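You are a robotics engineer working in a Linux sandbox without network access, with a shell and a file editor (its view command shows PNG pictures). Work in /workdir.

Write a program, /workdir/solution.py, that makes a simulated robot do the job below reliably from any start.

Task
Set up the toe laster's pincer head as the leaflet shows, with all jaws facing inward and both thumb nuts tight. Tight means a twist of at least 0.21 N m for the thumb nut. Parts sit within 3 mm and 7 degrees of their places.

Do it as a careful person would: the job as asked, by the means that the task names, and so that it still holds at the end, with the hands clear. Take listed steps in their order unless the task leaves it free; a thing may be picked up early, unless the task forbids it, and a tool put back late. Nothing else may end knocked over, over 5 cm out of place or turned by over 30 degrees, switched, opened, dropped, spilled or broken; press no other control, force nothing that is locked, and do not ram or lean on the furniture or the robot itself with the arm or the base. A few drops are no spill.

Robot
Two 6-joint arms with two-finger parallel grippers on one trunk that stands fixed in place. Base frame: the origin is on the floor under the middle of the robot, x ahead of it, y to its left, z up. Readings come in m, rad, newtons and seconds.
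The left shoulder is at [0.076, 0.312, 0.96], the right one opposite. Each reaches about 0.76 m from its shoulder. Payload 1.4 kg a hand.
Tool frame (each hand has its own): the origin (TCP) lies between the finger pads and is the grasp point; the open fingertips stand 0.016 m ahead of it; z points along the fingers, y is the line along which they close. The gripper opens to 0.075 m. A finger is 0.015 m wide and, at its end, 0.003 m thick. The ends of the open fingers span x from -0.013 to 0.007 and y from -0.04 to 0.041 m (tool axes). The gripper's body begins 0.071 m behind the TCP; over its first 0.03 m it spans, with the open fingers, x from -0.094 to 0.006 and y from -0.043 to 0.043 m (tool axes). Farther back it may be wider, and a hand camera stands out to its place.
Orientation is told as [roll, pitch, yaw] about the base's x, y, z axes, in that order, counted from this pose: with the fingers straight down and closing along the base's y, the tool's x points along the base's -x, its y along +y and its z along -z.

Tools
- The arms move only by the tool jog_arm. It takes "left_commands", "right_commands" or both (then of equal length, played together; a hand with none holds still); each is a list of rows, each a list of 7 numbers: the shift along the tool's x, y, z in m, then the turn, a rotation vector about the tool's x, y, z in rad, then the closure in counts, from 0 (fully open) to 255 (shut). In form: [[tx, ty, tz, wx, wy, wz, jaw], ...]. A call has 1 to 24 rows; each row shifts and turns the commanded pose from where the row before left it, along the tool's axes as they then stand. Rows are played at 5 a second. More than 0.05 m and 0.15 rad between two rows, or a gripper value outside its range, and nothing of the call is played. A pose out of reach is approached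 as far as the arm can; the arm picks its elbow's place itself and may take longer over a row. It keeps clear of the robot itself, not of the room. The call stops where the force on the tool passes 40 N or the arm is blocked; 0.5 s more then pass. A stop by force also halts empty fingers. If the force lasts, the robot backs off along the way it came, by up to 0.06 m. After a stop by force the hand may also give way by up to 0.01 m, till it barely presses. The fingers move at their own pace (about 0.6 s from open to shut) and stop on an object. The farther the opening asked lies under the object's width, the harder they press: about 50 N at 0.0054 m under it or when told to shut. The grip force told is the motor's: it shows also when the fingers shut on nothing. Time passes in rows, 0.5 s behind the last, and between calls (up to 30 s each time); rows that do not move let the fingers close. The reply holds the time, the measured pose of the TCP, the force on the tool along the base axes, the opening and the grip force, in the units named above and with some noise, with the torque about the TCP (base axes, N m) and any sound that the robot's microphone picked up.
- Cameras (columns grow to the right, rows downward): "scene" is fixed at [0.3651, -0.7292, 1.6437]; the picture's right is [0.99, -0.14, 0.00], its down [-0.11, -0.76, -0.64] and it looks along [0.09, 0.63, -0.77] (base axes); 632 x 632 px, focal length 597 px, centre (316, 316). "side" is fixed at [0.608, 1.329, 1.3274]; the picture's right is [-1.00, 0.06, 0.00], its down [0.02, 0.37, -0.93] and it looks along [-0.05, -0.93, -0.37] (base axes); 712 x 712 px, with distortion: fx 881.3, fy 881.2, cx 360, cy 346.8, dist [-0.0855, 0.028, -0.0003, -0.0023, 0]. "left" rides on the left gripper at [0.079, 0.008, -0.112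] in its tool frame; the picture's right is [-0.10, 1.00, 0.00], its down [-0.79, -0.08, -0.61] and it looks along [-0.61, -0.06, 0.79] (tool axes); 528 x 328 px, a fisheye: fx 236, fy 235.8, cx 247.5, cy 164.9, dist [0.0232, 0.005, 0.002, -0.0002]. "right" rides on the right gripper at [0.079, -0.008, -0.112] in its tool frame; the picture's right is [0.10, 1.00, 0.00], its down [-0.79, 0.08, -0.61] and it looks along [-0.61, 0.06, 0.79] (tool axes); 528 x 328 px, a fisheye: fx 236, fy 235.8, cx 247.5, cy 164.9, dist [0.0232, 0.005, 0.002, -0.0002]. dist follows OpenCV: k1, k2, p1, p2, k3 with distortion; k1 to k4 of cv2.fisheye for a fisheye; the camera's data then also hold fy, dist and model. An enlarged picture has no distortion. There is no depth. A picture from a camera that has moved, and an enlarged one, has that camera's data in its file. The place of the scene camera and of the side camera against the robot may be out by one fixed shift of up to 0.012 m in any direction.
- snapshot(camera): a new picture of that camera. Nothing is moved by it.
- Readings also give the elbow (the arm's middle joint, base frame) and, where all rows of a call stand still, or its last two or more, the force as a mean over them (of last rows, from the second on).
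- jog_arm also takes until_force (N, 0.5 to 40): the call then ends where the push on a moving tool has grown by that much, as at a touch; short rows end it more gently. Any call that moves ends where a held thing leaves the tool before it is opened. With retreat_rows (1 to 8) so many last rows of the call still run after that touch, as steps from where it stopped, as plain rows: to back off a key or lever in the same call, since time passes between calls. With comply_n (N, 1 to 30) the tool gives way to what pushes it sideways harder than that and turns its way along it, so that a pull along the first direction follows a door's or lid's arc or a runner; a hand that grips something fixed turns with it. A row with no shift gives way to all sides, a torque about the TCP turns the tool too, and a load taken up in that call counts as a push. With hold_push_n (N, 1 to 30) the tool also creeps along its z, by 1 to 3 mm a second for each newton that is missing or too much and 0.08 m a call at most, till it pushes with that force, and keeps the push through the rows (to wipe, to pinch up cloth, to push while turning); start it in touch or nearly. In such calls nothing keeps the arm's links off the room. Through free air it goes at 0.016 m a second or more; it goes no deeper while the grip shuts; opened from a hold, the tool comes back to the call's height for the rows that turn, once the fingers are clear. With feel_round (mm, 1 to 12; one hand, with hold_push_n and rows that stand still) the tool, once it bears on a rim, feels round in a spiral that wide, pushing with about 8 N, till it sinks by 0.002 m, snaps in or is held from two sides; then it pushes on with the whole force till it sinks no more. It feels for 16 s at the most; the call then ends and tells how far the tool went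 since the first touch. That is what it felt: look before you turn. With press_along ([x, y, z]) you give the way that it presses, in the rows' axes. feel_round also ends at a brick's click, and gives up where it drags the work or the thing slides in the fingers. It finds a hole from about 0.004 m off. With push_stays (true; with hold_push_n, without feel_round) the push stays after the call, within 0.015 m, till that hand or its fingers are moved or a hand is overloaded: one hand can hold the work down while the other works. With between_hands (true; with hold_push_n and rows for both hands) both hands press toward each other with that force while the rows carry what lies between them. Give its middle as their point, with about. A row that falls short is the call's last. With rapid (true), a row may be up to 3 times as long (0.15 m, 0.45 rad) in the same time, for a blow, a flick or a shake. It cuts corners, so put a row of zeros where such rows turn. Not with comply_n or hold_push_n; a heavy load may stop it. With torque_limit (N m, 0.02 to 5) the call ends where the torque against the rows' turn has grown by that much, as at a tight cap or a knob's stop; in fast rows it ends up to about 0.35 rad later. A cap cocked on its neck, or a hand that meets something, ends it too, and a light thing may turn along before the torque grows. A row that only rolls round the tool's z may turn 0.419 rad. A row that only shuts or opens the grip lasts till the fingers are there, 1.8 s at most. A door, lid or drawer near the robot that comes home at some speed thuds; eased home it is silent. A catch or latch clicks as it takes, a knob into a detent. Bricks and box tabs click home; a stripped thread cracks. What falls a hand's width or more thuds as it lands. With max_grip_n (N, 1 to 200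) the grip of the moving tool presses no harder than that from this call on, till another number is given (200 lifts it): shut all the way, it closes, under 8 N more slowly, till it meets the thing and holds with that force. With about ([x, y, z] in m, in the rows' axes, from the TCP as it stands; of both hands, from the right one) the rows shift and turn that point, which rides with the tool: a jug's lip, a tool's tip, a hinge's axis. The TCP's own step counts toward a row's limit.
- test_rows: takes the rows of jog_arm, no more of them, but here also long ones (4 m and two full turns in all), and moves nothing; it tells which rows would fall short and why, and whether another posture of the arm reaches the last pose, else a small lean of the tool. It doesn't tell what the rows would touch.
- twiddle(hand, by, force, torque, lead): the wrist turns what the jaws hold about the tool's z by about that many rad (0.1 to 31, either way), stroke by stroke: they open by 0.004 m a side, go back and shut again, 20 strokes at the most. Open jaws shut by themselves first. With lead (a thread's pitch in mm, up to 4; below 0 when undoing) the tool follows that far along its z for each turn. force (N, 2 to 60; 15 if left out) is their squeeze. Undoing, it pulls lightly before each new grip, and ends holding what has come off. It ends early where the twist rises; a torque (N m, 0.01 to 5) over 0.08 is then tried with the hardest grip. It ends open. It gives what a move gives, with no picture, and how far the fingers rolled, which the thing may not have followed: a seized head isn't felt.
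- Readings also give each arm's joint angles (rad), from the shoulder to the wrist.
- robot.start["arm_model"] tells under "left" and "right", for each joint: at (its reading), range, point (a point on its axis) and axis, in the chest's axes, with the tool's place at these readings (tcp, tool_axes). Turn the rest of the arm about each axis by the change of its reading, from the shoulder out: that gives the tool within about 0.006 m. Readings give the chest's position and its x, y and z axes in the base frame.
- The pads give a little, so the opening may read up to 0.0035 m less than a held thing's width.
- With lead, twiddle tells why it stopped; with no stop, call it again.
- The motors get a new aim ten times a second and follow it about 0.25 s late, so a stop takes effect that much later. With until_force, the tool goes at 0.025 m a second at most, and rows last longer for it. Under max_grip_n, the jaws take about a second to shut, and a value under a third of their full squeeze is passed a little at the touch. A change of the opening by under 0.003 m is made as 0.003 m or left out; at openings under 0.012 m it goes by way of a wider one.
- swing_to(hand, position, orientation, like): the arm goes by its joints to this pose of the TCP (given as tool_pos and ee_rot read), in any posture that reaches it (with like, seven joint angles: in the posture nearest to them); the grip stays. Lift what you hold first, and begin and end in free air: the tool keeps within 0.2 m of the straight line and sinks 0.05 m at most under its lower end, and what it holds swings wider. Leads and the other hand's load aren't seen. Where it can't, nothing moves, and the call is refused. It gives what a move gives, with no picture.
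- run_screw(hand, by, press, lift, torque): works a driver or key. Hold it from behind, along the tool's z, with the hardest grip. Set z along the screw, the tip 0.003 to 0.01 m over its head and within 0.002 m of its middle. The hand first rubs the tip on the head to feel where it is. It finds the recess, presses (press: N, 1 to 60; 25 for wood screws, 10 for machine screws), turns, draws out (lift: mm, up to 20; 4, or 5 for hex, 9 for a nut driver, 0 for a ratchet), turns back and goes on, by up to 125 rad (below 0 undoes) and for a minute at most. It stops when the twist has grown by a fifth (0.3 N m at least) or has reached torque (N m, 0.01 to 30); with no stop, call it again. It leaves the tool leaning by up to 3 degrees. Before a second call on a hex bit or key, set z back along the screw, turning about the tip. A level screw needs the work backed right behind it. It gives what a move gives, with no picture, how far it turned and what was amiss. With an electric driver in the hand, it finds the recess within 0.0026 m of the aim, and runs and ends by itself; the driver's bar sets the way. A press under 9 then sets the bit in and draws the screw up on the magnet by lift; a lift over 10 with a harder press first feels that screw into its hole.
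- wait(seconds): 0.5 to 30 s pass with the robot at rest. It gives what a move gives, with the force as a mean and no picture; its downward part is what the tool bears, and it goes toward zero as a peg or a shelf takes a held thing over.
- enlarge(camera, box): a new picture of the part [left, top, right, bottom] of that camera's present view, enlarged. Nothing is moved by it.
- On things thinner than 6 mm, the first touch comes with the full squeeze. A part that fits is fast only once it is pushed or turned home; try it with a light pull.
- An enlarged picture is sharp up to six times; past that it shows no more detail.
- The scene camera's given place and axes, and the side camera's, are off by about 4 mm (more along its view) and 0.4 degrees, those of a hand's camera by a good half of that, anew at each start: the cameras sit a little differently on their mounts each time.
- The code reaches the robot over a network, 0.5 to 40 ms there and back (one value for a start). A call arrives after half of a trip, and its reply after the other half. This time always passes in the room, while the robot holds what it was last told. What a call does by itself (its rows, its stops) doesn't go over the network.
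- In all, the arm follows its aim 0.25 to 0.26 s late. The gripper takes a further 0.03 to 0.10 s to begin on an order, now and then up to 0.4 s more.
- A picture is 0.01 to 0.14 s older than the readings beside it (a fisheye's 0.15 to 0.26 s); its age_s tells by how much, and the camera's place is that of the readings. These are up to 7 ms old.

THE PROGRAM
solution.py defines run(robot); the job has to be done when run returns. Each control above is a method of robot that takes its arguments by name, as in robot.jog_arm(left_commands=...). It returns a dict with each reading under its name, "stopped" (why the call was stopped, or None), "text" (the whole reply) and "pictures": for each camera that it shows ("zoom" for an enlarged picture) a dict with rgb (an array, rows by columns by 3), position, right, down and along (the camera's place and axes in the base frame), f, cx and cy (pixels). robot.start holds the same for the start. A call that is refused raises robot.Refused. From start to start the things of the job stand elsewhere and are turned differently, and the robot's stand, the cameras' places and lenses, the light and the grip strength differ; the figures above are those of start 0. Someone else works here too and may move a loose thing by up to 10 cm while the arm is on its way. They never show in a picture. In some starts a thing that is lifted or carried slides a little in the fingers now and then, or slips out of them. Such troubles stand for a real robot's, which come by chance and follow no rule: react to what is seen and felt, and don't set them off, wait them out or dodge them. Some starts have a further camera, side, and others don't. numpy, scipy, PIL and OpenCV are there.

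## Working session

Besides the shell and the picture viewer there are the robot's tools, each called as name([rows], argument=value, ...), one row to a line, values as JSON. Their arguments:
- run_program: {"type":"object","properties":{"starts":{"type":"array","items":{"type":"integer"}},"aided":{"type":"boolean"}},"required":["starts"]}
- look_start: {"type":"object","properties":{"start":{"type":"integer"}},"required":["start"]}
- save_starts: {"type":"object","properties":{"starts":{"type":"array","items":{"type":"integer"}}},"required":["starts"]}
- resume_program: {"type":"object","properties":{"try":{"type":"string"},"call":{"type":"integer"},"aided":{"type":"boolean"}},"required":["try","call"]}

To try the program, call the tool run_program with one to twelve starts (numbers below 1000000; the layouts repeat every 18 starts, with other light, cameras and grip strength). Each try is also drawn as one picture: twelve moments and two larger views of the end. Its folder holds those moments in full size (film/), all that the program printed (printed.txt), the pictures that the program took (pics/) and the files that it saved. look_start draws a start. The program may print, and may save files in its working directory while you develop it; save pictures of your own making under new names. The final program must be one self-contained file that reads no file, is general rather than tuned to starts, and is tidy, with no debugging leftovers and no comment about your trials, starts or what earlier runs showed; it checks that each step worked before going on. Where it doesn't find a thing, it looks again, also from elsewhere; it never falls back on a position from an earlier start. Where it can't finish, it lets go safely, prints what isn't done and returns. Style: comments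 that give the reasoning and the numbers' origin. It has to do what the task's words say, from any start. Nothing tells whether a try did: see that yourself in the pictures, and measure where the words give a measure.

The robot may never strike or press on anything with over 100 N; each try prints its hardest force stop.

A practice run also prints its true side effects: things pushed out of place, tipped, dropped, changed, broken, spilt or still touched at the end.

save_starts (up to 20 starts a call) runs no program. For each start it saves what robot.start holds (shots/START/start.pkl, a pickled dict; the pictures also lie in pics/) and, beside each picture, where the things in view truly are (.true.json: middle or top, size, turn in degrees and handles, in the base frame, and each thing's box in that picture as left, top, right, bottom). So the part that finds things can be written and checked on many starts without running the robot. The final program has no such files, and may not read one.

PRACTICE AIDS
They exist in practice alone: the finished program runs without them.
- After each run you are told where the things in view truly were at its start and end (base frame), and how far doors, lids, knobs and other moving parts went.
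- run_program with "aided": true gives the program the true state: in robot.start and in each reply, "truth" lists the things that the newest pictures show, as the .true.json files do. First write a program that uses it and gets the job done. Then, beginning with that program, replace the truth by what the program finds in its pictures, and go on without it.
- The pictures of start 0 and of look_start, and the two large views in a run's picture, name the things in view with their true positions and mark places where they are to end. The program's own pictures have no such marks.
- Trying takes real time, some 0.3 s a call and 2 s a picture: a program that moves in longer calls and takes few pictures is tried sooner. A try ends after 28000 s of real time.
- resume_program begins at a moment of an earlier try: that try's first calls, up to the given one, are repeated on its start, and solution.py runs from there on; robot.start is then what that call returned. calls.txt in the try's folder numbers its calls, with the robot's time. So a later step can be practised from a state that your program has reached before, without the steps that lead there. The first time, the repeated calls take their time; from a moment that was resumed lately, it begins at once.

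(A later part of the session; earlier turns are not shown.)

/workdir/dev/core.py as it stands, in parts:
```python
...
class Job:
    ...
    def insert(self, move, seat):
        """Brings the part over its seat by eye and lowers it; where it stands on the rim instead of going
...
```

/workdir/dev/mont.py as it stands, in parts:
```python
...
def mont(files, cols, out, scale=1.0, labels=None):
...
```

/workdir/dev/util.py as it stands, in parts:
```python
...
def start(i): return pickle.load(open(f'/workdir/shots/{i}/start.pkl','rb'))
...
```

run_program(starts=[6,13], aided=true)

```text
start 6: the program ran to its end; ended at 2234 s after 1509 calls; force stops 0; side effects: none; picture: runs/027_start6/film.png
truly, at the start (base frame, m): toe pincer middle [0.431, -0.367, 0.777], turned -175.0 degrees; corner pincer middle [0.62, 0.032, 0.777], turned -117.0 degrees; corner pincer middle [0.521, -0.361, 0.777], turned -93.0 degrees; side pincer middle [0.342, 0.239, 0.783], turned -75.0 degrees; side pincer middle [0.33, -0.369, 0.783], turned -93.0 degrees; side pincer middle [0.365, 0.15, 0.783], turned -75.0 degrees; side pincer middle [0.377, 0.106, 0.783], turned -75.0 degrees; insole pad middle [0.469, 0.011, 0.75], turned 88.0 degrees; last guide middle [0.429, -0.617, 0.759], turned -88.0 degrees; wiper plate middle [0.6, 0.178, 0.745], turned -173.0 degrees; wiper plate middle [0.522, -0.498, 0.745], turned 88.0 degrees; thumb nut middle [0.687, -0.097, 0.748], turned -123.0 degrees; thumb nut middle [0.341, -0.141, 0.748], turned -38.0 degrees; pincer holder middle [0.332, -0.425, 0.75], turned -93.0 degrees; pincer holder middle [0.364, 0.174, 0.75], turned -75.0 degrees
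truly, at the end (base frame, m): toe pincer middle [0.547, -0.15, 0.789], turned -90.0 degrees; corner pincer middle [0.532, -0.184, 0.789], turned -138.0 degrees; corner pincer middle [0.533, -0.115, 0.789], turned -43.0 degrees; side pincer middle [0.455, -0.204, 0.789], turned 169.0 degrees; side pincer middle [0.495, -0.097, 0.789], turned -13.0 degrees; side pincer middle [0.496, -0.203, 0.789], turned -168.0 degrees; side pincer middle [0.454, -0.096, 0.789], turned 11.0 degrees; insole pad middle [0.485, -0.15, 0.8], turned -89.0 degrees; last guide middle [0.39, -0.15, 0.799], turned -90.0 degrees; wiper plate middle [0.515, -0.08, 0.833], turned -90.0 degrees; wiper plate middle [0.515, -0.22, 0.833], turned 91.0 degrees; thumb nut middle [0.447, -0.038, 0.846], turned -49.0 degrees; thumb nut middle [0.447, -0.262, 0.846], turned -12.0 degrees; pincer holder middle [0.332, -0.425, 0.75], turned -93.0 degrees

start 13: the program ran to its end; ended at 3502 s after 4316 calls; force stops 0; side effects: none; picture: runs/027_start13/film.png
truly, at the start (base frame, m): toe pincer middle [0.598, -0.357, 0.749], turned 158.0 degrees; corner pincer middle [0.241, 0.312, 0.777], turned 106.0 degrees; corner pincer middle [0.217, -0.132, 0.777], turned 172.0 degrees; side pincer middle [0.258, 0.205, 0.783], turned -110.0 degrees; side pincer middle [0.272, -0.279, 0.783], turned -76.0 degrees; side pincer middle [0.225, 0.119, 0.783], turned -110.0 degrees; side pincer middle [0.209, 0.076, 0.783], turned -110.0 degrees; insole pad middle [0.422, 0.131, 0.75], turned -67.0 degrees; last guide middle [0.539, -0.208, 0.759], turned 25.0 degrees; wiper plate middle [0.538, 0.289, 0.745], turned 50.0 degrees; wiper plate middle [0.507, -0.39, 0.745],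 turned 119.0 degrees; thumb nut middle [0.245, -0.053, 0.748], turned -55.0 degrees; thumb nut middle [0.417, -0.209, 0.748], turned 11.0 degrees; pincer holder middle [0.238, 0.139, 0.75], turned -110.0 degrees; pincer holder middle [0.29, -0.331, 0.75], turned -76.0 degrees
truly, at the end (base frame, m): toe pincer middle [0.448, -0.05, 0.789], turned -91.0 degrees; corner pincer middle [0.432, -0.084, 0.789], turned -137.0 degrees; corner pincer middle [0.432, -0.015, 0.789], turned -43.0 degrees; side pincer middle [0.354, -0.104, 0.789], turned 170.0 degrees; side pincer middle [0.395, 0.003, 0.789], turned -14.0 degrees; side pincer middle [0.354, 0.003, 0.789], turned 11.0 degrees; side pincer middle [0.395, -0.103, 0.789], turned -167.0 degrees; insole pad middle [0.385, -0.05, 0.8], turned -90.0 degrees; last guide middle [0.29, -0.05, 0.799], turned -89.0 degrees; wiper plate middle [0.415, 0.02, 0.833], turned -90.0 degrees; wiper plate middle [0.416, -0.12, 0.833], turned 90.0 degrees; thumb nut middle [0.224, 0.003, 0.748], turned -5.0 degrees; thumb nut middle [0.417, -0.209, 0.748], turned 11.0 degrees; pincer holder middle [0.289, -0.331, 0.75], turned -76.0 degrees
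```

```bash
cd /workdir/runs/027_start6; grep -v -E '^\s+(line|settle|head|tz|v[0-9]|load|sink|\+)' o.txt | cut -c1-170
```

```text
fixtures [487 -144 740]y0 [751 -169 741]y4 [np.float64(-1.15), np.float64(-1.15)] #3 t0 r4
gauged left 9 [486 -145 740]y0 #25 t42 r48
gauged right 9 [484 -145 740]y0 #45 t87 r95
  scan scene v001 #66 t96 r133 missing ['side pincer', 'last guide', 'pincer holder']
  scan right v002 #71 t113 r145 missing ['last guide']
  scan right v005 #74 t124 r154 missing ['last guide']
  scan right v006 #77 t134 r162 missing ['last guide']
  scan left v007 #81 t146 r173 missing ['last guide']
  scan left v008 #84 t157 r183 missing ['last guide']
  scan right v009 #89 t172 r195 missing ['last guide']
  scan right v010 #92 t180 r203 missing ['last guide']
  scan right v011 #95 t184 r209 missing []
FILL toe pincer #95 t184 r209
  PUSH wiper plate left [629 256 740]y-83 -> [581 243 740]y-83 cost 2.4 tool [668 200 758]y-120T145 #95 t184 r214
    sight wiper plate v013 s0.71 m0.75 f0.93 n322 [-0.5 -0.0 -1.4 -0.0 -0.1 -0.0]
  scan left v014 #111 t229 r258 missing []
  PUSH insole pad left [470 16 740]y178 -> [420 16 740]y178 cost 2.5 tool [522 21 761]y120T160 #111 t229 r261
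    sight insole pad v016 s0.77 m0.97 f0.49 n141 [-0.4 -0.8 -1.1 -0.0 -0.2 0.1]
  scan left v017 #126 t260 r294 missing []
  way thumb nut right [685 -91 740]y18 cost 6.1 tilt 40>40 w30 stop [320 30 740]y55 #126 t260 r300
    sight thumb nut v019 s0.66 m0.71 f0.91 n188 [0.9 -1.0 -1.4 -0.1 -0.0 0.0]
  way thumb nut right held cost 8.2 tilt 40>40 w30 stop [320 30 740]y55 #138 t287 r334
  PUSH wiper plate left [618 253 740]y-83 -> [568 253 740]y-83 cost 2.2 tool [654 175 759]y-90T160 #145 t304 r374
    sight wiper plate v022 s0.78 m0.82 f0.93 n278 [0.5 -0.5 0.1 -0.2 0.2 -0.2]
  scan left v023 #159 t345 r422 missing []
  PUSH insole pad left [420 13 740]y179 -> [445 57 740]y179 cost 2.2 tool [393 -23 772]y30T160 #159 t345 r433
    sight insole pad v025 s0.83 m0.96 f0.54 n219 [0.4 -1.5 0.2 -0.2 -0.2 -0.0]
  scan left v026 #172 t392 r472 missing []
  way toe pincer right [432 -367 740]y95 cost 0.1 tilt 10>10 w26 seat #172 t392 r480
    sight toe pincer v028 s0.83 m0.86 f0.62 n353 [0.0 -1.0 -0.3 0.0 -0.1 0.2]
  way toe pincer right held cost 0.0 tilt 10>10 w26 seat #181 t414 r499
   inspect toe pincer v042 s0.80 m0.84 f0.81 n308 [-0.2 0.0 0.4 -0.0 0.2 0.1] #239 t457 r571
FILL corner pincer #239 t457 r571
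  way corner pincer right [526 -357 740]y178 cost 2.1 tilt 10>10 w20 seat #239 t457 r578
    sight corner pincer v043 s0.71 m0.74 f0.76 n321 [0.6 -0.5 0.1 0.2 0.2 -0.4]
  way corner pincer right held cost 1.9 tilt 10>10 w20 seat #247 t474 r593
   inspect corner pincer v051 s0.76 m0.80 f0.62 n281 [0.2 -0.3 1.1 0.6 -0.1 0.2] #274 t495 r632
FILL corner pincer #274 t495 r632
  way corner pincer right [621 36 740]y153 cost 4.9 tilt 36>36 w18 seat #274 t495 r639
    sight corner pincer v052 s0.70 m0.72 f0.80 n508 [0.7 0.4 -0.7 -0.2 0.1 0.0]
      STOP#283 jog_arm stopped in row 7 (right hand): the held thing left the tool; the commanded pose is now the measured one
Setback: the corner pincer did not come up.
    sight pincer holder v053 s0.29 m0.87 f0.00 n310 [0.8 2.3 0.7 -0.0 -0.2 0.1]
  scan left v054 #303 t536 r687 missing []
  PUSH corner pincer left [618 30 749]y140T90 -> [597 8 749]y170T90 cost 3.4 tool [649 46 758]y-120T135 #303 t536 r695
    sight corner pincer v056 s0.72 m0.74 f0.61 n487 [0.7 0.3 0.7 0.2 -0.6 0.5]
  scan left v057 #318 t573 r727 missing []
  way corner pincer left [607 14 749]y159T90 cost 14.6 tilt 50>50 w20 stop [460 287 749]y90T90 #318 t573 r737
    sight corner pincer v059 s0.61 m0.78 f0.43 n358 [-1.7 0.1 -0.7 -0.3 0.1 -0.3]
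  way corner pincer left held cost 13.4 tilt 50>50 w20 stop [460 287 749]y90T90 #327 t597 r763
  way corner pincer left [459 289 749]y90T90 cost 9.9 tilt 30>60 w20 stop [464 190 740]y180 #336 t616 r799
    sight corner pincer v062 s0.76 m0.79 f0.85 n385 [-0.1 -0.5 -0.6 1.9 0.1 -0.6]
  way corner pincer left held cost 8.3 tilt 31>61 w20 stop [464 190 740]y180 #346 t638 r820
  way corner pincer right [464 191 740]y180 cost 4.2 tilt 36>36 w18 seat #356 t654 r852
    sight corner pincer v065 s0.69 m0.71 f0.76 n508 [1.1 -0.8 -0.8 0.0 0.2 -0.1]
  way corner pincer right held cost 1.2 tilt 35>35 w18 seat #368 t682 r878
   inspect corner pincer v073 s0.73 m0.76 f0.75 n415 [-0.1 0.2 0.1 -0.1 0.4 -0.5] #397 t705 r916
FILL side pincer #397 t705 r916
  way side pincer right [334 -367 745]y177 cost 0.7 tilt 10>10 w16 seat #397 t705 r924
    sight side pincer v074 s0.77 m0.80 f0.82 n383 [2.6 0.2 -0.4 0.5 0.4 -0.5]
  way side pincer right held cost 0.6 tilt 9>10 w16 seat #407 t726 r943
   inspect side pincer v082 s0.68 m0.78 f0.51 n393 [0.0 0.0 0.4 0.2 -0.8 0.8] #430 t745 r978
FILL side pincer #430 t745 r978
  way side pincer right [378 111 746]y-165 cost 0.8 tilt 10>10 w16 seat #430 t745 r984
    sight side pincer v083 s0.75 m0.79 f0.83 n278 [2.4 1.5 2.2 0.5 0.1 -0.2]
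Setback: the fingers missed the side pincer.
    sight pincer holder v084 s0.29 m0.87 f0.00 n322 [0.6 2.3 0.7 -0.0 -0.1 0.2]
  way side pincer right [366 155 746]y-165 cost 0.9 tilt 20>20 w16 seat #455 t773 r1026
    sight side pincer v085 s0.79 m0.83 f0.79 n281 [0.5 0.7 -0.5 0.3 0.3 -0.3]
  way side pincer right held cost 0.8 tilt 20>21 w16 seat #467 t796 r1049
   inspect side pincer v111 s0.76 m0.82 f0.58 n282 [0.2 0.1 0.3 -0.0 -0.1 -0.6] #548 t850 r1154
FILL side pincer #548 t850 r1154
  way side pincer right [380 113 748]y-165 cost 2.3 tilt 20>20 w16 seat #548 t850 r1161
    sight side pincer v112 s0.76 m0.80 f0.81 n311 [-1.8 -1.4 -3.5 -0.2 0.2 0.2]
  way side pincer right held cost 0.8 tilt 20>20 w16 seat #561 t873 r1182
   inspect side pincer v120 s0.71 m0.75 f0.59 n313 [-0.2 -0.0 0.5 0.3 -0.1 0.1] #579 t889 r1216
FILL side pincer #579 t889 r1216
  way side pincer right [342 243 745]y-165 cost 3.3 tilt 29>29 w18 seat #579 t889 r1222
    sight side pincer v121 s0.70 m0.72 f0.82 n403 [0.1 1.9 0.3 0.0 0.3 -0.7]
  way side pincer right held cost 0.4 tilt 28>29 w18 seat #591 t909 r1242
   inspect side pincer v129 s0.53 m0.69 f0.41 n394 [-0.1 -0.2 0.7 0.1 -0.6 -0.1] #614 t931 r1279
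FILL insole pad #614 t931 r1279
  way insole pad right [443 55 740]y168 cost 5.8 tilt 10>10 w48 stop [479 -394 740]y80 #614 t931 r1286
    sight insole pad v130 s0.89 m0.95 f0.91 n215 [0.9 -0.8 0.5 -0.0 0.1 -0.3]
  way insole pad right held cost 4.8 tilt 10>10 w48 stop [479 -394 740]y80 #622 t949 r1302
  way insole pad right [483 -394 740]y80 cost 1.8 tilt 10>10 w48 seat #629 t962 r1325
    sight insole pad v133 s0.92 m0.99 f0.95 n198 [-1.2 0.9 0.5 -0.0 -0.0 0.2]
  way insole pad right held cost 0.6 tilt 10>10 w48 seat #639 t982 r1346
Setback: the insole pad has slid too far in the fingers.
  way insole pad right held cost 2.9 tilt 10>10 w48 seat #672 t1005 r1394
   inspect insole pad v152 s0.87 m0.94 f0.78 n198 [-0.1 0.1 1.0 -0.1 0.3 0.8] #688 t1016 r1418
FILL last guide #688 t1016 r1418
  way last guide right [430 -614 741]y2 cost 0.0 tilt 0>0 w54 seat #688 t1016 r1423
    sight last guide v153 s0.84 m0.89 f0.93 n287 [1.6 0.9 0.4 -0.2 -0.1 0.1]
  way last guide right held cost 0.0 tilt 1>0 w54 seat #700 t1036 r1445
   inspect last guide v161 s0.84 m0.89 f0.91 n295 [0.1 0.1 1.3 -0.4 0.1 -0.3] #718 t1052 r1473
FILL wiper plate #718 t1052 r1473
  way wiper plate left [589 251 740]y-90 cost 3.1 tilt 30>30 w48 seat #718 t1052 r1479
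    sight wiper plate v162 s0.82 m0.87 f0.90 n254 [0.7 1.2 -1.0 0.2 -0.1 -0.1]
Setback: the fingers missed the wiper plate.
Setback: no way for the left arm.
  way wiper plate left [590 252 739]y-90 cost 5.3 tilt 20>20 w48 seat #730 t1080 r1507
    sight wiper plate v163 s0.79 m0.84 f0.92 n249 [1.1 -0.6 1.7 0.1 -0.2 0.1]
  way wiper plate left held cost 0.5 tilt 34>34 w48 seat #742 t1098 r1527
      STOP#748 jog_arm stopped in row 1 (left hand): the held thing left the tool; the commanded pose is now the measured one
Setback: the wiper plate has slipped out.
    sight pincer holder v167 s0.29 m0.86 f0.00 n322 [0.6 2.3 0.7 -0.0 -0.1 0.2]
  scan right v168 #760 t1126 r1581 missing []
  way wiper plate right [443 -0 861]y-17T18 cost 1.5 tilt 22>40 w48 seat #760 t1126 r1586
    sight wiper plate v170 s0.81 m0.85 f0.86 n281 [0.1 0.8 0.2 0.4 0.1 0.3]
  way wiper plate right held cost 1.3 tilt 22>40 w48 seat #771 t1158 r1617
   inspect wiper plate v178 s0.76 m0.80 f0.85 n266 [-0.0 -0.3 0.0 -0.0 -0.0 0.2] #802 t1182 r1656
FILL wiper plate #802 t1182 r1656
  way wiper plate right [454 -533 750]y99T180 cost 1.8 tilt 0>0 w48 seat #802 t1182 r1663
    sight wiper plate v179 s0.75 m0.79 f0.93 n239 [0.3 -0.9 0.4 -0.2 0.1 -0.1]
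Setback: the fingers missed the wiper plate.
Setback: no way for the right arm.
  way wiper plate right [454 -534 751]y20T180 cost 3.3 tilt 0>0 w48 seat #812 t1202 r1686
    sight wiper plate v180 s0.75 m0.80 f0.92 n249 [0.4 -1.4 0.3 -0.1 0.0 -0.2]
  way wiper plate right held cost 0.6 tilt 1>1 w48 seat #823 t1218 r1706
   inspect wiper plate v200 s0.76 m0.81 f0.90 n206 [-0.1 0.4 -0.8 -0.2 0.1 0.4] #908 t1277 r1809
FILL thumb nut #908 t1277 r1809
  way thumb nut right [321 32 740]y95 cost 0.7 tilt 10>10 w30 seat #908 t1277 r1819
    sight thumb nut v201 s0.65 m0.71 f0.90 n182 [1.0 -2.2 -1.2 -0.4 0.2 -0.0]
  way thumb nut right held cost 0.1 tilt 11>11 w30 seat #918 t1300 r1841
   inspect thumb nut v209 s0.68 m0.74 f0.89 n166 [0.2 -0.0 6.8 0.2 0.3 -0.0] #946 t1325 r1887
   prove False #1079 t1652 r2256
   prove False #1113 t1701 r2307
      STOP#1118 jog_arm stopped in row 17 (right hand): the torque grew by the amount asked; the commanded pose is now the measured one
      STOP#1135 jog_arm stopped in row 1 (right hand): the held thing left the tool; the commanded pose is now the measured one
   prove False #1147 t1738 r2357
      STOP#1151 jog_arm stopped in row 2 (right hand): the torque grew by the amount asked; the commanded pose is now the measured one
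   prove True #1169 t1756 r2389
   inspect thumb nut v211 s0.74 m0.81 f0.90 n169 [-0.0 -0.1 -0.4 0.5 0.1 -0.0] #1171 t1758 r2392
FILL thumb nut #1171 t1758 r2392
  way thumb nut right [340 -137 740]y1 cost 2.9 tilt 20>20 w30 seat #1171 t1758 r2398
    sight thumb nut v212 s0.66 m0.72 f0.93 n167 [0.2 0.6 -1.1 -0.0 0.1 0.0]
  way thumb nut right held cost 0.2 tilt 21>21 w30 seat #1182 t1777 r2417
Setback: the thumb nut has slid too far in the fingers.
  way thumb nut right held cost 0.2 tilt 21>20 w30 seat #1365 t1888 r2629
   inspect thumb nut v273 s0.78 m0.85 f0.83 n168 [-0.0 0.0 7.1 0.0 0.3 0.0] #1387 t1913 r2665
      STOP#1493 jog_arm stopped in row 4 (right hand): the torque grew by the amount asked; the commanded pose is now the measured one
   prove True #1506 t2226 r3022
   inspect thumb nut v275 s0.70 m0.77 f0.91 n169 [-0.1 -0.1 -0.1 -0.3 -0.1 -0.0] #1508 t2228 r3024
The head is set up and both thumb nuts are tight.
END #1509 t2234
```

```bash
cd /workdir/runs/027_start13; grep -v -E '^\s+(line|settle|head|tz|v[0-9]|load|sink)' o.txt | cut -c1-150 > /tmp/a.txt; wc -l /tmp/a.txt; head -130 /tmp/a.txt
```

```text
131 /tmp/a.txt
fixtures [383 -59 740]y0 [618 -82 743]y4 [np.float64(-1.15), np.float64(-1.15)] #2 t0 r2
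gauged left 9 [384 -57 740]y0 #23 t40 r44
gauged right 9 [387 -56 740]y0 #44 t91 r96
  scan scene v001 #65 t96 r131 missing ['toe pincer', 'side pincer', 'pincer holder']
    + pincer holder [239 133 740]y160 
    + wiper plate [471 -466 750]y18T180 
    + wiper plate [564 208 740]y139 
    + insole pad [420 124 740]y23 
    + last guide [541 -214 740]y115 
    + corner pincer [219 -142 740]y82 
    + thumb nut [419 -215 740]y3 
    + thumb nut [248 -59 740]y-4 
    + corner pincer [238 305 740]y16 
    + side pincer [231 111 746]y159 
    + side pincer [263 198 746]y159 
    + side pincer [215 68 746]y159 
  scan right v002 #75 t112 r172 missing ['side pincer', 'pincer holder']
    + toe pincer [586 -398 748]y68T82 v003 s0.69 m0.71 f0.93 n465
  scan right v004 #80 t138 r185 missing []
    + pincer holder [291 -337 740]y14 v005 s0.88 m0.96 f0.74 n164
    + side pincer [275 -283 746]y-166 v006 s0.80 m0.84 f0.86 n317
FILL toe pincer #80 t138 r186
  way thumb nut right [248 -59 740]y-4 cost 5.8 tilt 0>0 w30 stop [420 -310 740]y0 #80 t138 r196
    sight thumb nut v007 s0.66 m0.71 f0.92 n178 [-0.4 -0.6 -0.0 0.0 0.1 0.0]
  way thumb nut right held cost 3.0 tilt 1>1 w30 stop [220 -10 740]y45 #89 t161 r222
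  way toe pincer right [586 -398 748]y68T82 cost 15.9 tilt 48>48 w26 stop [414 184 749]y45T82 #96 t176 r255
    sight toe pincer v010 s0.58 m0.80 f0.38 n379 [4.3 -1.5 0.7 -0.3 -0.1 0.2]
  NO WAY toe pincer #109 t206 r291
  SHED #109 t206 r291
Setback: the toe pincer was held in a way that leads nowhere.
    sight pincer holder v012 s0.37 m0.92 f0.07 n306 [0.8 0.2 0.6 -0.1 -0.0 0.2]
  scan left v013 #133 t238 r342 missing []
    + toe pincer [368 230 749]y77T82 v014 s0.68 m0.71 f0.88 n417
  way toe pincer left [368 230 749]y77T82 cost 5.4 tilt 32>50 w26 stop [440 214 740]y-90 #133 t238 r349
    sight toe pincer v015 s0.76 m0.79 f0.93 n374 [-0.8 0.5 0.2 -0.1 1.1 0.0]
  way toe pincer left held cost 4.6 tilt 32>51 w26 stop [440 214 740]y-90 #143 t256 r370
  way toe pincer left [439 217 740]y-90 cost 0.7 tilt 20>20 w26 seat #153 t273 r405
    sight toe pincer v018 s0.74 m0.77 f0.84 n407 [-0.3 -0.2 -0.8 -0.2 0.1 -0.8]
  way toe pincer left held cost 0.2 tilt 20>20 w26 seat #162 t296 r429
   inspect toe pincer v032 s0.82 m0.86 f0.74 n322 [-0.1 0.1 0.1 0.4 0.2 -0.2] #208 t329 r490
FILL corner pincer #208 t329 r490
  way corner pincer right [219 -142 740]y82 cost 3.6 tilt 21>22 w18 seat #208 t329 r496
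    sight corner pincer v033 s0.73 m0.75 f0.81 n464 [-0.3 -2.3 -0.8 0.0 0.0 -0.0]
  way corner pincer right held cost 0.2 tilt 19>20 w18 seat #218 t353 r517
   inspect corner pincer v041 s0.76 m0.79 f0.69 n343 [-0.1 -0.0 0.8 -0.0 0.1 -0.0] #246 t379 r558
FILL corner pincer #246 t379 r558
  way corner pincer left [238 305 740]y16 cost 3.6 tilt 21>22 w18 seat #246 t379 r563
    sight corner pincer v042 s0.71 m0.73 f0.84 n466 [-2.6 -0.4 -0.3 -0.6 0.2 -0.5]
  way corner pincer left held cost 0.2 tilt 19>19 w18 seat #257 t406 r585
   inspect corner pincer v050 s0.81 m0.85 f0.67 n319 [-0.1 0.1 -0.2 0.4 0.0 -0.0] #289 t436 r638
FILL side pincer #289 t436 r638
  way side pincer right [275 -283 746]y-166 cost 0.7 tilt 8>10 w16 seat #289 t436 r644
    sight side pincer v051 s0.74 m0.78 f0.72 n278 [1.7 0.3 -1.8 -0.6 -1.6 0.7]
  way side pincer right held cost 0.6 tilt 9>9 w16 seat #301 t466 r672
   inspect side pincer v059 s0.64 m0.78 f0.46 n399 [-0.0 0.0 0.9 0.3 -0.7 0.9] #322 t484 r702
FILL side pincer #322 t484 r702
  way side pincer right [215 68 746]y159 cost 0.7 tilt 0>0 w16 seat #322 t484 r708
    sight side pincer v060 s0.76 m0.80 f0.62 n233 [-1.7 -1.1 -0.4 -0.2 -0.0 0.5]
  way side pincer right held cost 0.6 tilt 1>0 w16 seat #334 t506 r729
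   inspect side pincer v068 s0.52 m0.83 f0.30 n233 [-0.3 -0.0 1.1 0.2 -0.4 0.1] #351 t519 r759
FILL side pincer #351 t519 r759
  way side pincer right [231 111 746]y159 cost 0.0 tilt 0>0 w16 seat #351 t519 r765
    sight side pincer v069 s0.77 m0.82 f0.62 n234 [-1.8 -1.1 -0.2 -0.3 0.2 0.5]
  way side pincer right held cost 0.0 tilt 1>1 w16 seat #362 t537 r784
   inspect side pincer v077 s0.46 m0.73 f0.30 n256 [-0.0 -0.1 0.1 0.2 -0.1 -0.2] #384 t558 r828
FILL side pincer #384 t558 r828
  way side pincer left [263 198 746]y159 cost 0.1 tilt 10>10 w16 seat #384 t558 r833
    sight side pincer v078 s0.81 m0.85 f0.62 n284 [-0.1 -0.3 0.5 -0.2 0.3 0.4]
  way side pincer left held cost 0.7 tilt 9>10 w16 seat #394 t584 r859
   inspect side pincer v086 s0.66 m0.76 f0.50 n398 [-0.0 0.1 0.7 0.0 0.1 -0.4] #425 t610 r908
FILL insole pad #425 t610 r908
  way insole pad left [420 124 740]y23 cost 3.4 tilt 0>0 w48 seat #425 t610 r913
    sight insole pad v087 s0.45 m0.88 f0.18 n198 [-1.2 0.2 -0.7 -0.0 0.1 -0.1]
  way insole pad left held cost 2.6 tilt 0>0 w48 seat #438 t632 r935
   inspect insole pad v095 s0.32 m0.86 f0.05 n198 [0.1 -0.2 1.0 0.1 0.3 0.0] #460 t652 r973
FILL last guide #460 t652 r973
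  way last guide right [541 -214 740]y115 cost 0.3 tilt 10>10 w54 seat #460 t652 r977
    sight last guide v096 s0.87 m0.92 f0.85 n266 [1.6 1.5 -2.1 0.0 0.2 0.5]
  way last guide right held cost 0.0 tilt 11>11 w54 seat #472 t681 r1004
Setback: the last guide has slid too far in the fingers.
  way last guide right held cost 2.3 tilt 10>10 w54 seat #500 t700 r1047
   inspect last guide v115 s0.86 m0.91 f0.94 n271 [-0.1 -0.4 0.3 0.1 -0.1 0.5] #518 t712 r1071
FILL wiper plate #518 t712 r1071
  way wiper plate left [564 208 740]y139 cost 6.6 tilt 0>0 w50 stop [513 310 740]y-100 #518 t712 r1076
    sight wiper plate v116 s0.76 m0.80 f0.95 n257 [-0.7 0.9 -0.1 0.2 0.2 -0.1]
  way wiper plate left held cost 4.8 tilt 1>1 w50 stop [513 310 740]y-100 #528 t736 r1100
  way wiper plate left [512 310 740]y-100 cost 1.8 tilt 0>0 w48 seat #538 t751 r1122
    sight wiper plate v119 s0.82 m0.87 f0.90 n244 [-0.7 0.3 0.6 0.1 -0.3 0.0]
  way wiper plate left held cost 0.0 tilt 0>0 w48 seat #550 t772 r1143
   inspect wiper plate v127 s0.77 m0.82 f0.91 n212 [-0.3 -0.0 0.0 -0.2 0.2 0.2] #578 t795 r1182
FILL wiper plate #578 t795 r1182
  way wiper plate right [471 -466 750]y18T180 cost 1.8 tilt 0>0 w48 seat #578 t795 r1187
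    sight wiper plate v128 s0.78 m0.82 f0.94 n257 [2.5 -0.2 -1.5 -0.1 0.1 0.2]
  way wiper plate right held cost 0.6 tilt 0>0 w48 seat #588 t817 r1207
   inspect wiper plate v136 s0.76 m0.81 f0.88 n214 [0.2 0.1 0.3 0.2 0.2 -0.1] #616 t838 r1241
FILL thumb nut #616 t838 r1241
  way thumb nut left [220 -10 740]y45 cost 0.7 tilt 0>0 w30 seat #616 t838 r1251
    sight thumb nut v137 s0.64 m0.70 f0.92 n175 [0.1 0.2 0.3 -0.1 -0.2 0.0]
  way thumb nut left held cost 0.0 tilt 1>1 w30 seat #628 t865 r1278
Setback: the thumb nut does not go into its place.
  way thumb nut left held cost 0.0 tilt 2>2 w30 seat #901 t1050 r1619
Setback: the thumb nut has slid too far in the fingers.
  way thumb nut left held cost 0.0 tilt 1>1 w30 seat #1018 t1130 r1776
Setback: the thumb nut has slid too far in the fingers.
  way thumb nut left held cost 0.0 tilt 1>0 w30 seat #1252 t1292 r2056
Setback: the thumb nut has slid too far in the fingers.
  way thumb nut left held cost 0.1 tilt 1>1 w30 seat #1435 t1414 r2275
Setback: the thumb nut has slid too far in the fingers.
  way thumb nut left held cost 0.0 tilt 3>2 w30 seat #1508 t1467 r2375
Setback: the thumb nut does not go into its place.
  way thumb nut left held cost 1.9 tilt 1>1 w30 seat #1867 t1717 r2781
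Setback: the thumb nut does not go into its place.
  way thumb nut left held cost 2.2 tilt 1>0 w30 seat #2141 t1907 r3091
Setback: the thumb nut has slid too far in the fingers.
  way thumb nut left held cost 2.2 tilt 1>1 w30 seat #2279 t2009 r3250
Setback: the thumb nut does not go into its place.
  way thumb nut left held cost 2.3 tilt 2>2 w30 seat #2653 t2269 r3625
Setback: the thumb nut has slid too far in the fingers.
  way thumb nut left held cost 2.3 tilt 0>1 w30 seat #2912 t2461 r3892
Setback: the thumb nut has slid too far in the fingers.
  way thumb nut left held cost 2.2 tilt 5>5 w30 seat #3065 t2571 r4070
Setback: the thumb nut has slid too far in the fingers.
  way thumb nut left held cost 3.9 tilt 5>5 w30 seat #3631 t2984 r4610
Setback: the thumb nut has slid too far in the fingers.
  way thumb nut left held cost 4.4 tilt 4>4 w30 seat #3968 t3237 r4956
Setback: the thumb nut has slid too far in the fingers.
  way thumb nut left held cost 4.4 tilt 4>4 w30 seat #4211 t3414 r5221
Setback: the thumb nut has slid too far in the fingers.
  SHED #4310 t3485 r5332
Not done: thumb nut, thumb nut.
```

```bash
cd /workdir/runs/027_start13; n=$(grep -n 'FILL thumb nut' o.txt | head -1 | cut -d: -f1); sed -n "$n,+75p" o.txt | grep -v -E '^\s+v[0-9]' | cut -c1-120
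```

```text
FILL thumb nut #616 t838 r1241
  way thumb nut left [220 -10 740]y45 cost 0.7 tilt 0>0 w30 seat #616 t838 r1251
    sight thumb nut v137 s0.64 m0.70 f0.92 n175 [0.1 0.2 0.3 -0.1 -0.2 0.0]
      line 1 [0.1 0.2 -2.7 0.3 0.2 0.1] F [-0 -0 1]
      settle 0 [0.1 0.2 -4.7 0.3 0.2 0.1] F [-1 -1 1]
      line 1 [0.9 -1.2 -17.2 0.0 0.1 0.1] F [1 1 -0]
    load v138 s0.61 m0.67 f0.92 n168 [-0.8 -0.2 0.6 -0.3 0.5 -0.1] w29.0
  way thumb nut left held cost 0.0 tilt 1>1 w30 seat #628 t865 r1278
    load v139 s0.64 m0.70 f0.94 n167 [0.1 -0.0 0.4 -0.1 1.2 -0.2] w29.0
    head m0.84 629 [-0.6 -0.7 -0.2 -0.0 -0.0 -0.1]
      line 1 [-0.6 0.3 -16.6 0.3 0.3 0.6] F [0 -1 -0]
      settle 0 [-5.0 3.6 -8.7 0.6 1.1 0.5] F [-1 0 -1]
    load v141 s0.64 m0.69 f0.90 n165 [0.0 0.1 -0.1 -0.2 0.1 -0.2] w29.0
    head m0.85 570 [0.2 -1.0 0.1 -0.0 -0.1 -0.2]
      line 1 [-1.2 1.9 -11.8 0.2 0.2 0.3] F [1 -1 -1]
      settle 0 [1.1 -0.9 -0.1 -0.1 0.3 0.2] F [2 -2 -0]
      sink 21.2 [-4.2 2.9 -21.2 0.3 0.8 0.4] F [-1 2 -2]
    load v143 s0.64 m0.70 f0.93 n165 [0.0 -0.0 0.1 0.0 0.1 -0.1] w29.0
    head m0.85 571 [0.1 -0.6 0.4 -0.0 -0.1 -0.1]
      line 1 [-0.1 -0.0 -12.5 -0.0 -0.1 -0.0] F [1 -0 -1]
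    load v145 s0.64 m0.70 f0.92 n164 [-0.0 0.0 0.0 -0.2 -0.1 -0.2] w29.0
    head m0.84 582 [-0.3 -0.2 -0.1 0.0 -0.0 -0.1]
      line 1 [-0.8 1.7 -12.0 -0.1 0.1 0.2] F [1 -0 0]
      settle 0 [1.7 -1.9 -7.7 -0.2 -0.6 0.1] F [-1 -0 -1]
    load v147 s0.65 m0.70 f0.93 n165 [0.1 0.1 -0.2 -0.2 0.0 -0.1] w29.0
    head m0.84 605 [-0.8 0.1 -0.6 0.1 -0.0 -0.1]
      line 1 [0.1 -0.3 -11.7 -0.4 -0.2 0.2] F [1 -1 0]
      settle 0 [-5.0 3.6 -7.0 0.5 1.2 0.4] F [1 -1 0]
      sink 27.3 [-4.2 3.5 -27.3 0.3 0.8 0.2] F [0 -0 -1]
    load v149 s0.64 m0.70 f0.93 n164 [-0.1 -0.0 0.2 -0.0 -0.1 -0.2] w29.0
    head m0.84 573 [0.4 -1.5 1.0 -0.1 -0.1 -0.1]
      line 1 [-0.6 1.0 -15.1 0.1 0.3 0.2] F [1 -1 0]
    load v151 s0.65 m0.71 f0.94 n163 [-0.0 0.0 0.0 -0.1 0.0 -0.1] w29.0
    head m0.83 607 [-1.3 -0.6 -0.3 0.1 0.1 -0.2]
      line 1 [-1.3 0.7 -15.1 0.2 0.2 0.3] F [0 -1 1]
      settle 0 [-2.8 1.9 -3.1 0.4 0.4 0.2] F [2 -1 0]
    load v153 s0.65 m0.71 f0.93 n162 [0.0 0.0 -0.1 -0.1 -0.0 -0.1] w29.0
    head m0.83 564 [0.1 -0.0 -0.1 0.0 -0.1 -0.0]
      line 1 [1.8 -0.8 -5.5 -0.5 -0.5 0.2] F [-0 -0 -1]
      settle 0 [-6.2 4.2 -16.4 0.9 1.7 0.2] F [-2 0 -1]
      sink 32.8 [-2.2 1.5 -32.8 0.3 0.9 0.1] F [1 -0 -0]
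    load v155 s0.65 m0.71 f0.93 n161 [-0.1 0.0 0.1 -0.1 -0.1 -0.1] w29.0
    head m0.83 621 [-0.8 -0.2 -0.4 0.0 -0.0 -0.1]
      line 1 [-0.5 0.3 -17.4 0.2 0.3 -0.0] F [0 -1 0]
    load v157 s0.65 m0.71 f0.93 n161 [-0.0 0.0 0.0 -0.1 -0.0 -0.1] w29.0
    head m0.83 626 [-1.0 0.1 -0.9 0.1 0.0 -0.1]
      line 1 [-1.7 1.9 -18.4 0.4 0.6 0.4] F [1 -0 -1]
      settle 0 [-9.0 6.2 -7.0 1.0 1.7 0.3] F [-2 1 -0]
    load v159 s0.63 m0.69 f0.91 n161 [0.1 0.0 -0.2 -0.0 0.1 -0.1] w29.0
    head m0.86 553 [1.4 -1.2 0.7 -0.0 -0.1 -0.1]
      line 1 [-1.8 2.4 -10.6 0.2 0.2 0.3] F [1 -0 -1]
      settle 0 [-6.8 5.0 -8.3 0.8 1.4 0.3] F [-2 1 -1]
      sink 25.3 [-8.5 6.2 -25.3 1.0 1.6 0.1] F [0 -0 -1]
    load v161 s0.64 m0.70 f0.94 n160 [-0.1 -0.0 0.1 -0.0 0.0 -0.1] w29.0
    head m0.85 574 [1.4 -1.4 1.2 -0.1 -0.1 -0.1]
      line 1 [-1.0 0.7 -15.6 0.1 0.2 0.0] F [0 0 -0]
    load v163 s0.64 m0.70 f0.92 n160 [-0.1 0.0 0.0 -0.1 -0.1 -0.1] w29.0
    head m0.83 644 [-0.3 -0.1 -0.5 0.1 0.0 -0.0]
      line 1 [-0.0 -0.4 -10.1 -0.3 -0.3 0.7] F [1 -0 -1]
      settle 0 [-3.6 3.1 -3.4 0.6 1.1 0.1] F [2 -1 -0]
    load v165 s0.65 m0.71 f0.93 n160 [0.1 -0.0 -0.1 0.0 0.1 -0.0] w29.0
    head m0.84 577 [-0.3 0.1 -0.2 0.0 -0.1 -0.1]
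```

```bash
cd /workdir/runs/027_start13; cat /workdir/dev/mont.py; python3 -c "
import sys;sys.path.insert(0,'/workdir/dev')
import cv2
from mont import mont
mont([cv2.resize(cv2.imread('v%03d.jpg'%n),(500,500)) for n in (138,141,142,143,144,149)],3,'/workdir/view/a.png')"
```

```text
import sys, cv2, numpy as np
def mont(files, cols, out, scale=1.0, labels=None):
    ims=[cv2.imread(f) if isinstance(f,str) else f for f in files]
    ims=[cv2.resize(i,None,fx=scale,fy=scale,interpolation=cv2.INTER_AREA if scale<1 else cv2.INTER_CUBIC) for i in ims]
    h=max(i.shape[0] for i in ims); w=max(i.shape[1] for i in ims)
    rows=(len(ims)+cols-1)//cols
    M=np.zeros((rows*h,cols*w,3),np.uint8)
    for k,i in enumerate(ims):
        r,c=divmod(k,cols); M[r*h:r*h+i.shape[0],c*w:c*w+i.shape[1]]=i
        if labels: cv2.putText(M,str(labels[k]),(c*w+3,r*h+14),cv2.FONT_HERSHEY_SIMPLEX,0.5,(0,255,255),1)
    cv2.imwrite(out,M)
if __name__=='__main__':
    out=sys.argv[1]; cols=int(sys.argv[2]); sc=float(sys.argv[3])
    mont(sys.argv[4:],cols,out,sc,[f.split('/')[-1] for f in sys.argv[4:]])
```

View /workdir/view/a.png

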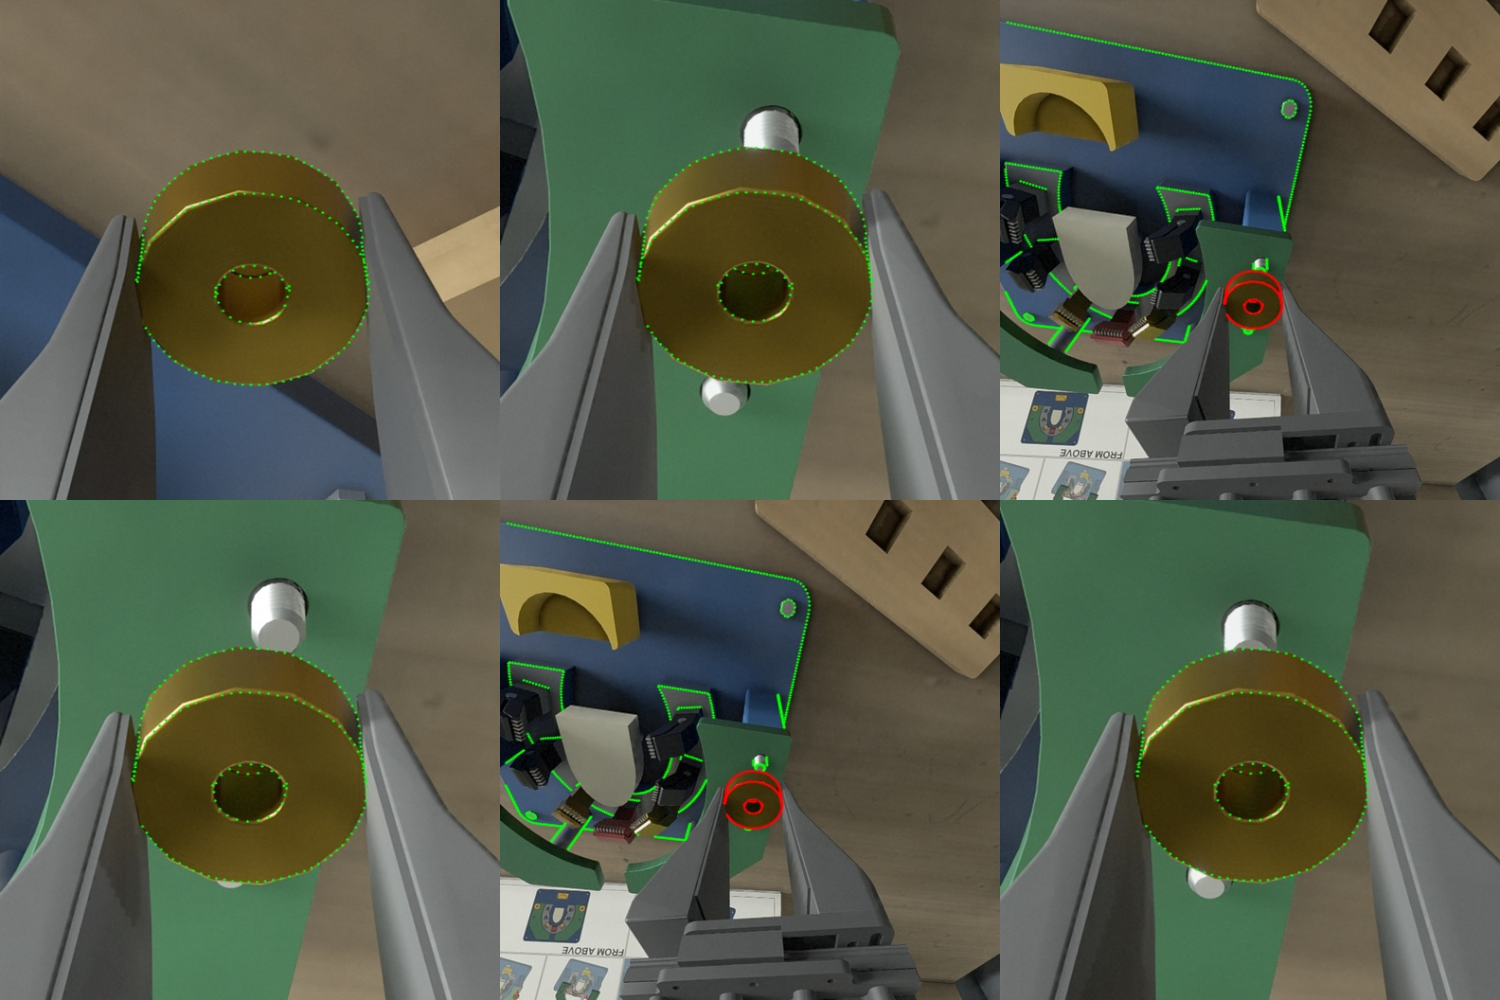

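```bash
cd /workdir/runs/027_start13; sed -n '612,640p' calls.txt | cut -c1-220; ls | grep -v '^v[0-9]' | head; wc printed.txt; ls pics | wc -l; du -sh /workdir/runs; df -h /workdir | tail -1
```

```text
612 833.5 s enlarge
613 834.8 s jog_arm
614 836.0 s jog_arm
615 837.9 s jog_arm
616 837.9 s enlarge
617 851.4 s jog_arm
618 852.6 s jog_arm
619 857.5 s jog_arm
620 857.5 s enlarge
621 859.6 s jog_arm
622 860.3 s jog_arm
623 861.0 s jog_arm
624 861.8 s jog_arm
625 862.5 s jog_arm
626 863.6 s jog_arm
627 865.3 s jog_arm
628 865.4 s enlarge
629 870.0 s jog_arm
630 870.0 s enlarge
631 870.1 s enlarge
632 872.0 s jog_arm
633 872.7 s jog_arm
634 873.4 s jog_arm
635 874.1 s jog_arm
636 874.9 s jog_arm
637 875.6 s jog_arm
638 876.3 s jog_arm
639 877.0 s jog_arm
640 877.8 s jog_arm
calls.txt
film
film.png
o.txt
pics
printed.txt
solution.py
0 0 0 printed.txt
1572
2.0G	/workdir/runs
/dev/vda        252G  3.8G   78G   5% /
```

```bash
cd /workdir; cat > solution.py <<'E'
def run(robot):
    open('o.txt','w').write(robot.start['text'])
    print(robot.start['text'][:1500])
E
```

```text
(no output)
```

resume_program(try="027_start13", call=619, aided=true)

```text
start 13: the program ran to its end; ended at 858 s after 0 calls; force stops 0; side effects: none; picture: runs/028_start13/film.png
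truly, at the start (base frame, m): toe pincer middle [0.598, -0.357, 0.749], turned 158.0 degrees; corner pincer middle [0.241, 0.312, 0.777], turned 106.0 degrees; corner pincer middle [0.217, -0.132, 0.777], turned 172.0 degrees; side pincer middle [0.258, 0.205, 0.783], turned -110.0 degrees; side pincer middle [0.272, -0.279, 0.783], turned -76.0 degrees; side pincer middle [0.225, 0.119, 0.783], turned -110.0 degrees; side pincer middle [0.209, 0.076, 0.783], turned -110.0 degrees; insole pad middle [0.422, 0.131, 0.75], turned -67.0 degrees; last guide middle [0.539, -0.208, 0.759], turned 25.0 degrees; wiper plate middle [0.538, 0.289, 0.745], turned 50.0 degrees; wiper plate middle [0.507, -0.39, 0.745], turned 119.0 degrees; thumb nut middle [0.245, -0.053, 0.748], turned -55.0 degrees; thumb nut middle [0.417, -0.209, 0.748], turned 11.0 degrees; pincer holder middle [0.238, 0.139, 0.75], turned -110.0 degrees; pincer holder middle [0.29, -0.331, 0.75], turned -76.0 degrees
truly, at the end (base frame, m): toe pincer middle [0.448, -0.05, 0.789], turned -91.0 degrees; corner pincer middle [0.432, -0.084, 0.789], turned -137.0 degrees; corner pincer middle [0.432, -0.015, 0.789], turned -43.0 degrees; side pincer middle [0.354, -0.104, 0.789], turned 170.0 degrees; side pincer middle [0.395, 0.003, 0.789], turned -14.0 degrees; side pincer middle [0.354, 0.003, 0.789], turned 11.0 degrees; side pincer middle [0.395, -0.103, 0.789], turned -167.0 degrees; insole pad middle [0.385, -0.05, 0.8], turned -90.0 degrees; last guide middle [0.29, -0.05, 0.799], turned -89.0 degrees; wiper plate middle [0.415, 0.02, 0.833], turned -90.0 degrees; wiper plate middle [0.416, -0.12, 0.833], turned 90.0 degrees; thumb nut middle [0.219, -0.003, 0.748], turned -6.0 degrees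; thumb nut middle [0.417, -0.209, 0.748], turned 11.0 degrees; pincer holder middle [0.237, 0.139, 0.75], turned -110.0 degrees; pincer holder middle [0.289, -0.331, 0.75], turned -76.0 degrees
time: 857.5
left_tool_pos: [0.2199, -0.0068, 0.8049]
left_ee_rot: [-0.002, -0.014, 0.78]
left_force: [0.8, 0.2, 0.5]
left_torque: [0.0, 0.03, 0.04]
left_gripper_width: 0.0401
left_finger_force: 0.1
left_joint angles: [0.972, 0.449, 0.0, 2.009, 0.684, 1.585, 1.751]
left_elbow: [0.136, 0.189, 1.198]
right_tool_pos: [0.1595, -0.5177, 1.0121]
right_ee_rot: [0.014, 0.019, -1.166]
right_force: [0.2, -1.6, 0.6]
right_torque: [-0.02, 0.01, -0.03]
right_gripper_width: 0.0545
right_finger_force: 0.1
right_joint angles: [-1.154, 0.065, 0.0, 1.635, 1.461, 1.557, 0.012]
right_elbow: [0.075, -0.334, 1.223]
left joints allow a turn about the tool's z of: [2.443, -0.175]
chest position: [0.0001, -0.0, 0.9599]
chest axes: [[1.0, 0.0, 0.0], [0.0, 1.0, 0.0], [0.0, 0.0, 1.0]]
```

```bash
cd /workdir; cat > solution.py <<'E'
def run(robot):
    for k in range(3):
        r=robot.jog_arm(left_commands=[[0,0,0.01,0,0,0,119]]*(4 if k==0 else 1)+[[0]*6+[119]])
        print([l for l in r['text'].split('\n') if not l.startswith(('right','chest','left_t','left_g','left_f','left_e','left_j'))],r['left_tool_pos'],r['stopped'])
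    print(list(r))
    print(robot.test_rows(left_commands=[[0,0,0.02,0,0,0,119]]))
    r=robot.jog_arm(left_commands=[[0,0,-0.02,0,0,0,119]]*3+[[0]*6+[119]]);print(r['left_tool_pos'])
E
```

```text
(no output)
```

resume_program(try="027_start13", call=619, aided=true)

```text
start 13: the program ran to its end; ended at 862 s after 5 calls; force stops 0; side effects: none; picture: runs/029_start13/film.png
truly, at the start (base frame, m): toe pincer middle [0.598, -0.357, 0.749], turned 158.0 degrees; corner pincer middle [0.241, 0.312, 0.777], turned 106.0 degrees; corner pincer middle [0.217, -0.132, 0.777], turned 172.0 degrees; side pincer middle [0.258, 0.205, 0.783], turned -110.0 degrees; side pincer middle [0.272, -0.279, 0.783], turned -76.0 degrees; side pincer middle [0.225, 0.119, 0.783], turned -110.0 degrees; side pincer middle [0.209, 0.076, 0.783], turned -110.0 degrees; insole pad middle [0.422, 0.131, 0.75], turned -67.0 degrees; last guide middle [0.539, -0.208, 0.759], turned 25.0 degrees; wiper plate middle [0.538, 0.289, 0.745], turned 50.0 degrees; wiper plate middle [0.507, -0.39, 0.745], turned 119.0 degrees; thumb nut middle [0.245, -0.053, 0.748], turned -55.0 degrees; thumb nut middle [0.417, -0.209, 0.748], turned 11.0 degrees; pincer holder middle [0.238, 0.139, 0.75], turned -110.0 degrees; pincer holder middle [0.29, -0.331, 0.75], turned -76.0 degrees
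truly, at the end (base frame, m): toe pincer middle [0.448, -0.05, 0.789], turned -91.0 degrees; corner pincer middle [0.432, -0.084, 0.789], turned -137.0 degrees; corner pincer middle [0.432, -0.015, 0.789], turned -43.0 degrees; side pincer middle [0.354, -0.104, 0.789], turned 170.0 degrees; side pincer middle [0.395, 0.003, 0.789], turned -14.0 degrees; side pincer middle [0.354, 0.003, 0.789], turned 11.0 degrees; side pincer middle [0.395, -0.103, 0.789], turned -167.0 degrees; insole pad middle [0.385, -0.05, 0.8], turned -90.0 degrees; last guide middle [0.29, -0.05, 0.799], turned -89.0 degrees; wiper plate middle [0.415, 0.02, 0.833], turned -90.0 degrees; wiper plate middle [0.416, -0.12, 0.833], turned 90.0 degrees; thumb nut middle [0.218, -0.002, 0.748], turned -5.0 degrees; thumb nut middle [0.417, -0.209, 0.748], turned 11.0 degrees; pincer holder middle [0.237, 0.139, 0.75], turned -110.0 degrees; pincer holder middle [0.289, -0.331, 0.75], turned -76.0 degrees
e tool turned by [-0.192, 0.192, 0.0] rad about the base axes)", 'left hand would fall short': "row 1 (row 1: the arm would meet the robot's body; short by 0.02 m and 0.0 rad; no clear posture reaches the last pose from here; it does with the tool turned by [-0.192, 0.192, 0.0] rad about the base axes)", 'truth': [{'name': 'toe pincer', 'centre': [0.448, -0.05, 0.789], 'size': [0.026, 0.027, 0.074], 'yaw': -91.0, 'tilt': 0, 'foot_top_z': [0.752, 0.826]}, {'name': 'corner pincer', 'centre': [0.432, -0.084, 0.789], 'size': [0.02, 0.027, 0.074], 'yaw': -137.0, 'tilt': 0, 'foot_top_z': [0.752, 0.826]}, {'name': 'corner pincer', 'centre': [0.432, -0.015, 0.789], 'size': [0.02, 0.027, 0.074], 'yaw': -43.0, 'tilt': 0, 'foot_top_z': [0.752, 0.826]}, {'name': 'side pincer', 'centre': [0.354, -0.104, 0.789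], 'size': [0.016, 0.027, 0.074], 'yaw': 170.0, 'tilt': 0, 'foot_top_z': [0.752, 0.826]}, {'name': 'side pincer', 'centre': [0.395, 0.003, 0.789], 'size': [0.016, 0.027, 0.074], 'yaw': -14.0, 'tilt': 0, 'foot_top_z': [0.752, 0.826]}, {'name': 'side pincer', 'centre': [0.354, 0.003, 0.789], 'size': [0.016, 0.027, 0.074], 'yaw': 11.0, 'tilt': 0, 'foot_top_z': [0.752, 0.826]}, {'name': 'side pincer', 'centre': [0.395, -0.103, 0.789], 'size': [0.016, 0.027, 0.074], 'yaw': -167.0, 'tilt': 0, 'foot_top_z': [0.752, 0.826]}, {'name': 'insole pad', 'centre': [0.385, -0.05, 0.8], 'size': [0.048, 0.072, 0.02], 'yaw': -90.0, 'tilt': 0, 'foot_top_z': [0.79, 0.81]}, {'name': 'last guide', 'centre': [0.29, -0.05, 0.799], 'size': [0.054, 0.028, 0.038], 'yaw': -89.0, 'tilt': 0, 'foot_top_z': [0.78, 0.818]}, {'name': 'wiper plate', 'centre': [0.415, 0.02, 0.833], 'size': [0.116, 0.172, 0.01], 'yaw': -90.0, 'tilt': 0, 'foot_top_z': [0.828, 0.838]}, {'name': 'wiper plate', 'centre': [0.416, -0.12, 0.833], 'size': [0.116, 0.172, 0.01], 'yaw': 90.0, 'tilt': 180, 'foot_top_z': [0.828, 0.838]}, {'name': 'thumb nut', 'centre': [0.219, -0.003, 0.748], 'size': [0.03, 0.029, 0.016], 'yaw': -6.0, 'tilt': 0, 'foot_top_z': [0.74, 0.756]}, {'name': 'thumb nut', 'centre': [0.417, -0.209, 0.748], 'size': [0.03, 0.029, 0.016], 'yaw': 11.0, 'tilt': 0, 'foot_top_z': [0.74, 0.756]}, {'name': 'pincer holder', 'centre': [0.237, 0.139, 0.75], 'size': [0.19, 0.06, 0.02], 'yaw': -110.0, 'tilt': 0, 'foot_top_z': [0.74, 0.76]}, {'name': 'pincer holder', 'centre': [0.289, -0.331, 0.75], 'size': [0.19, 0.06, 0.02], 'yaw': -76.0, 'tilt': 0, 'foot_top_z': [0.74, 0.76]}], 'pictures': {}}
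[0.2168, -0.0024, 0.8084]
```

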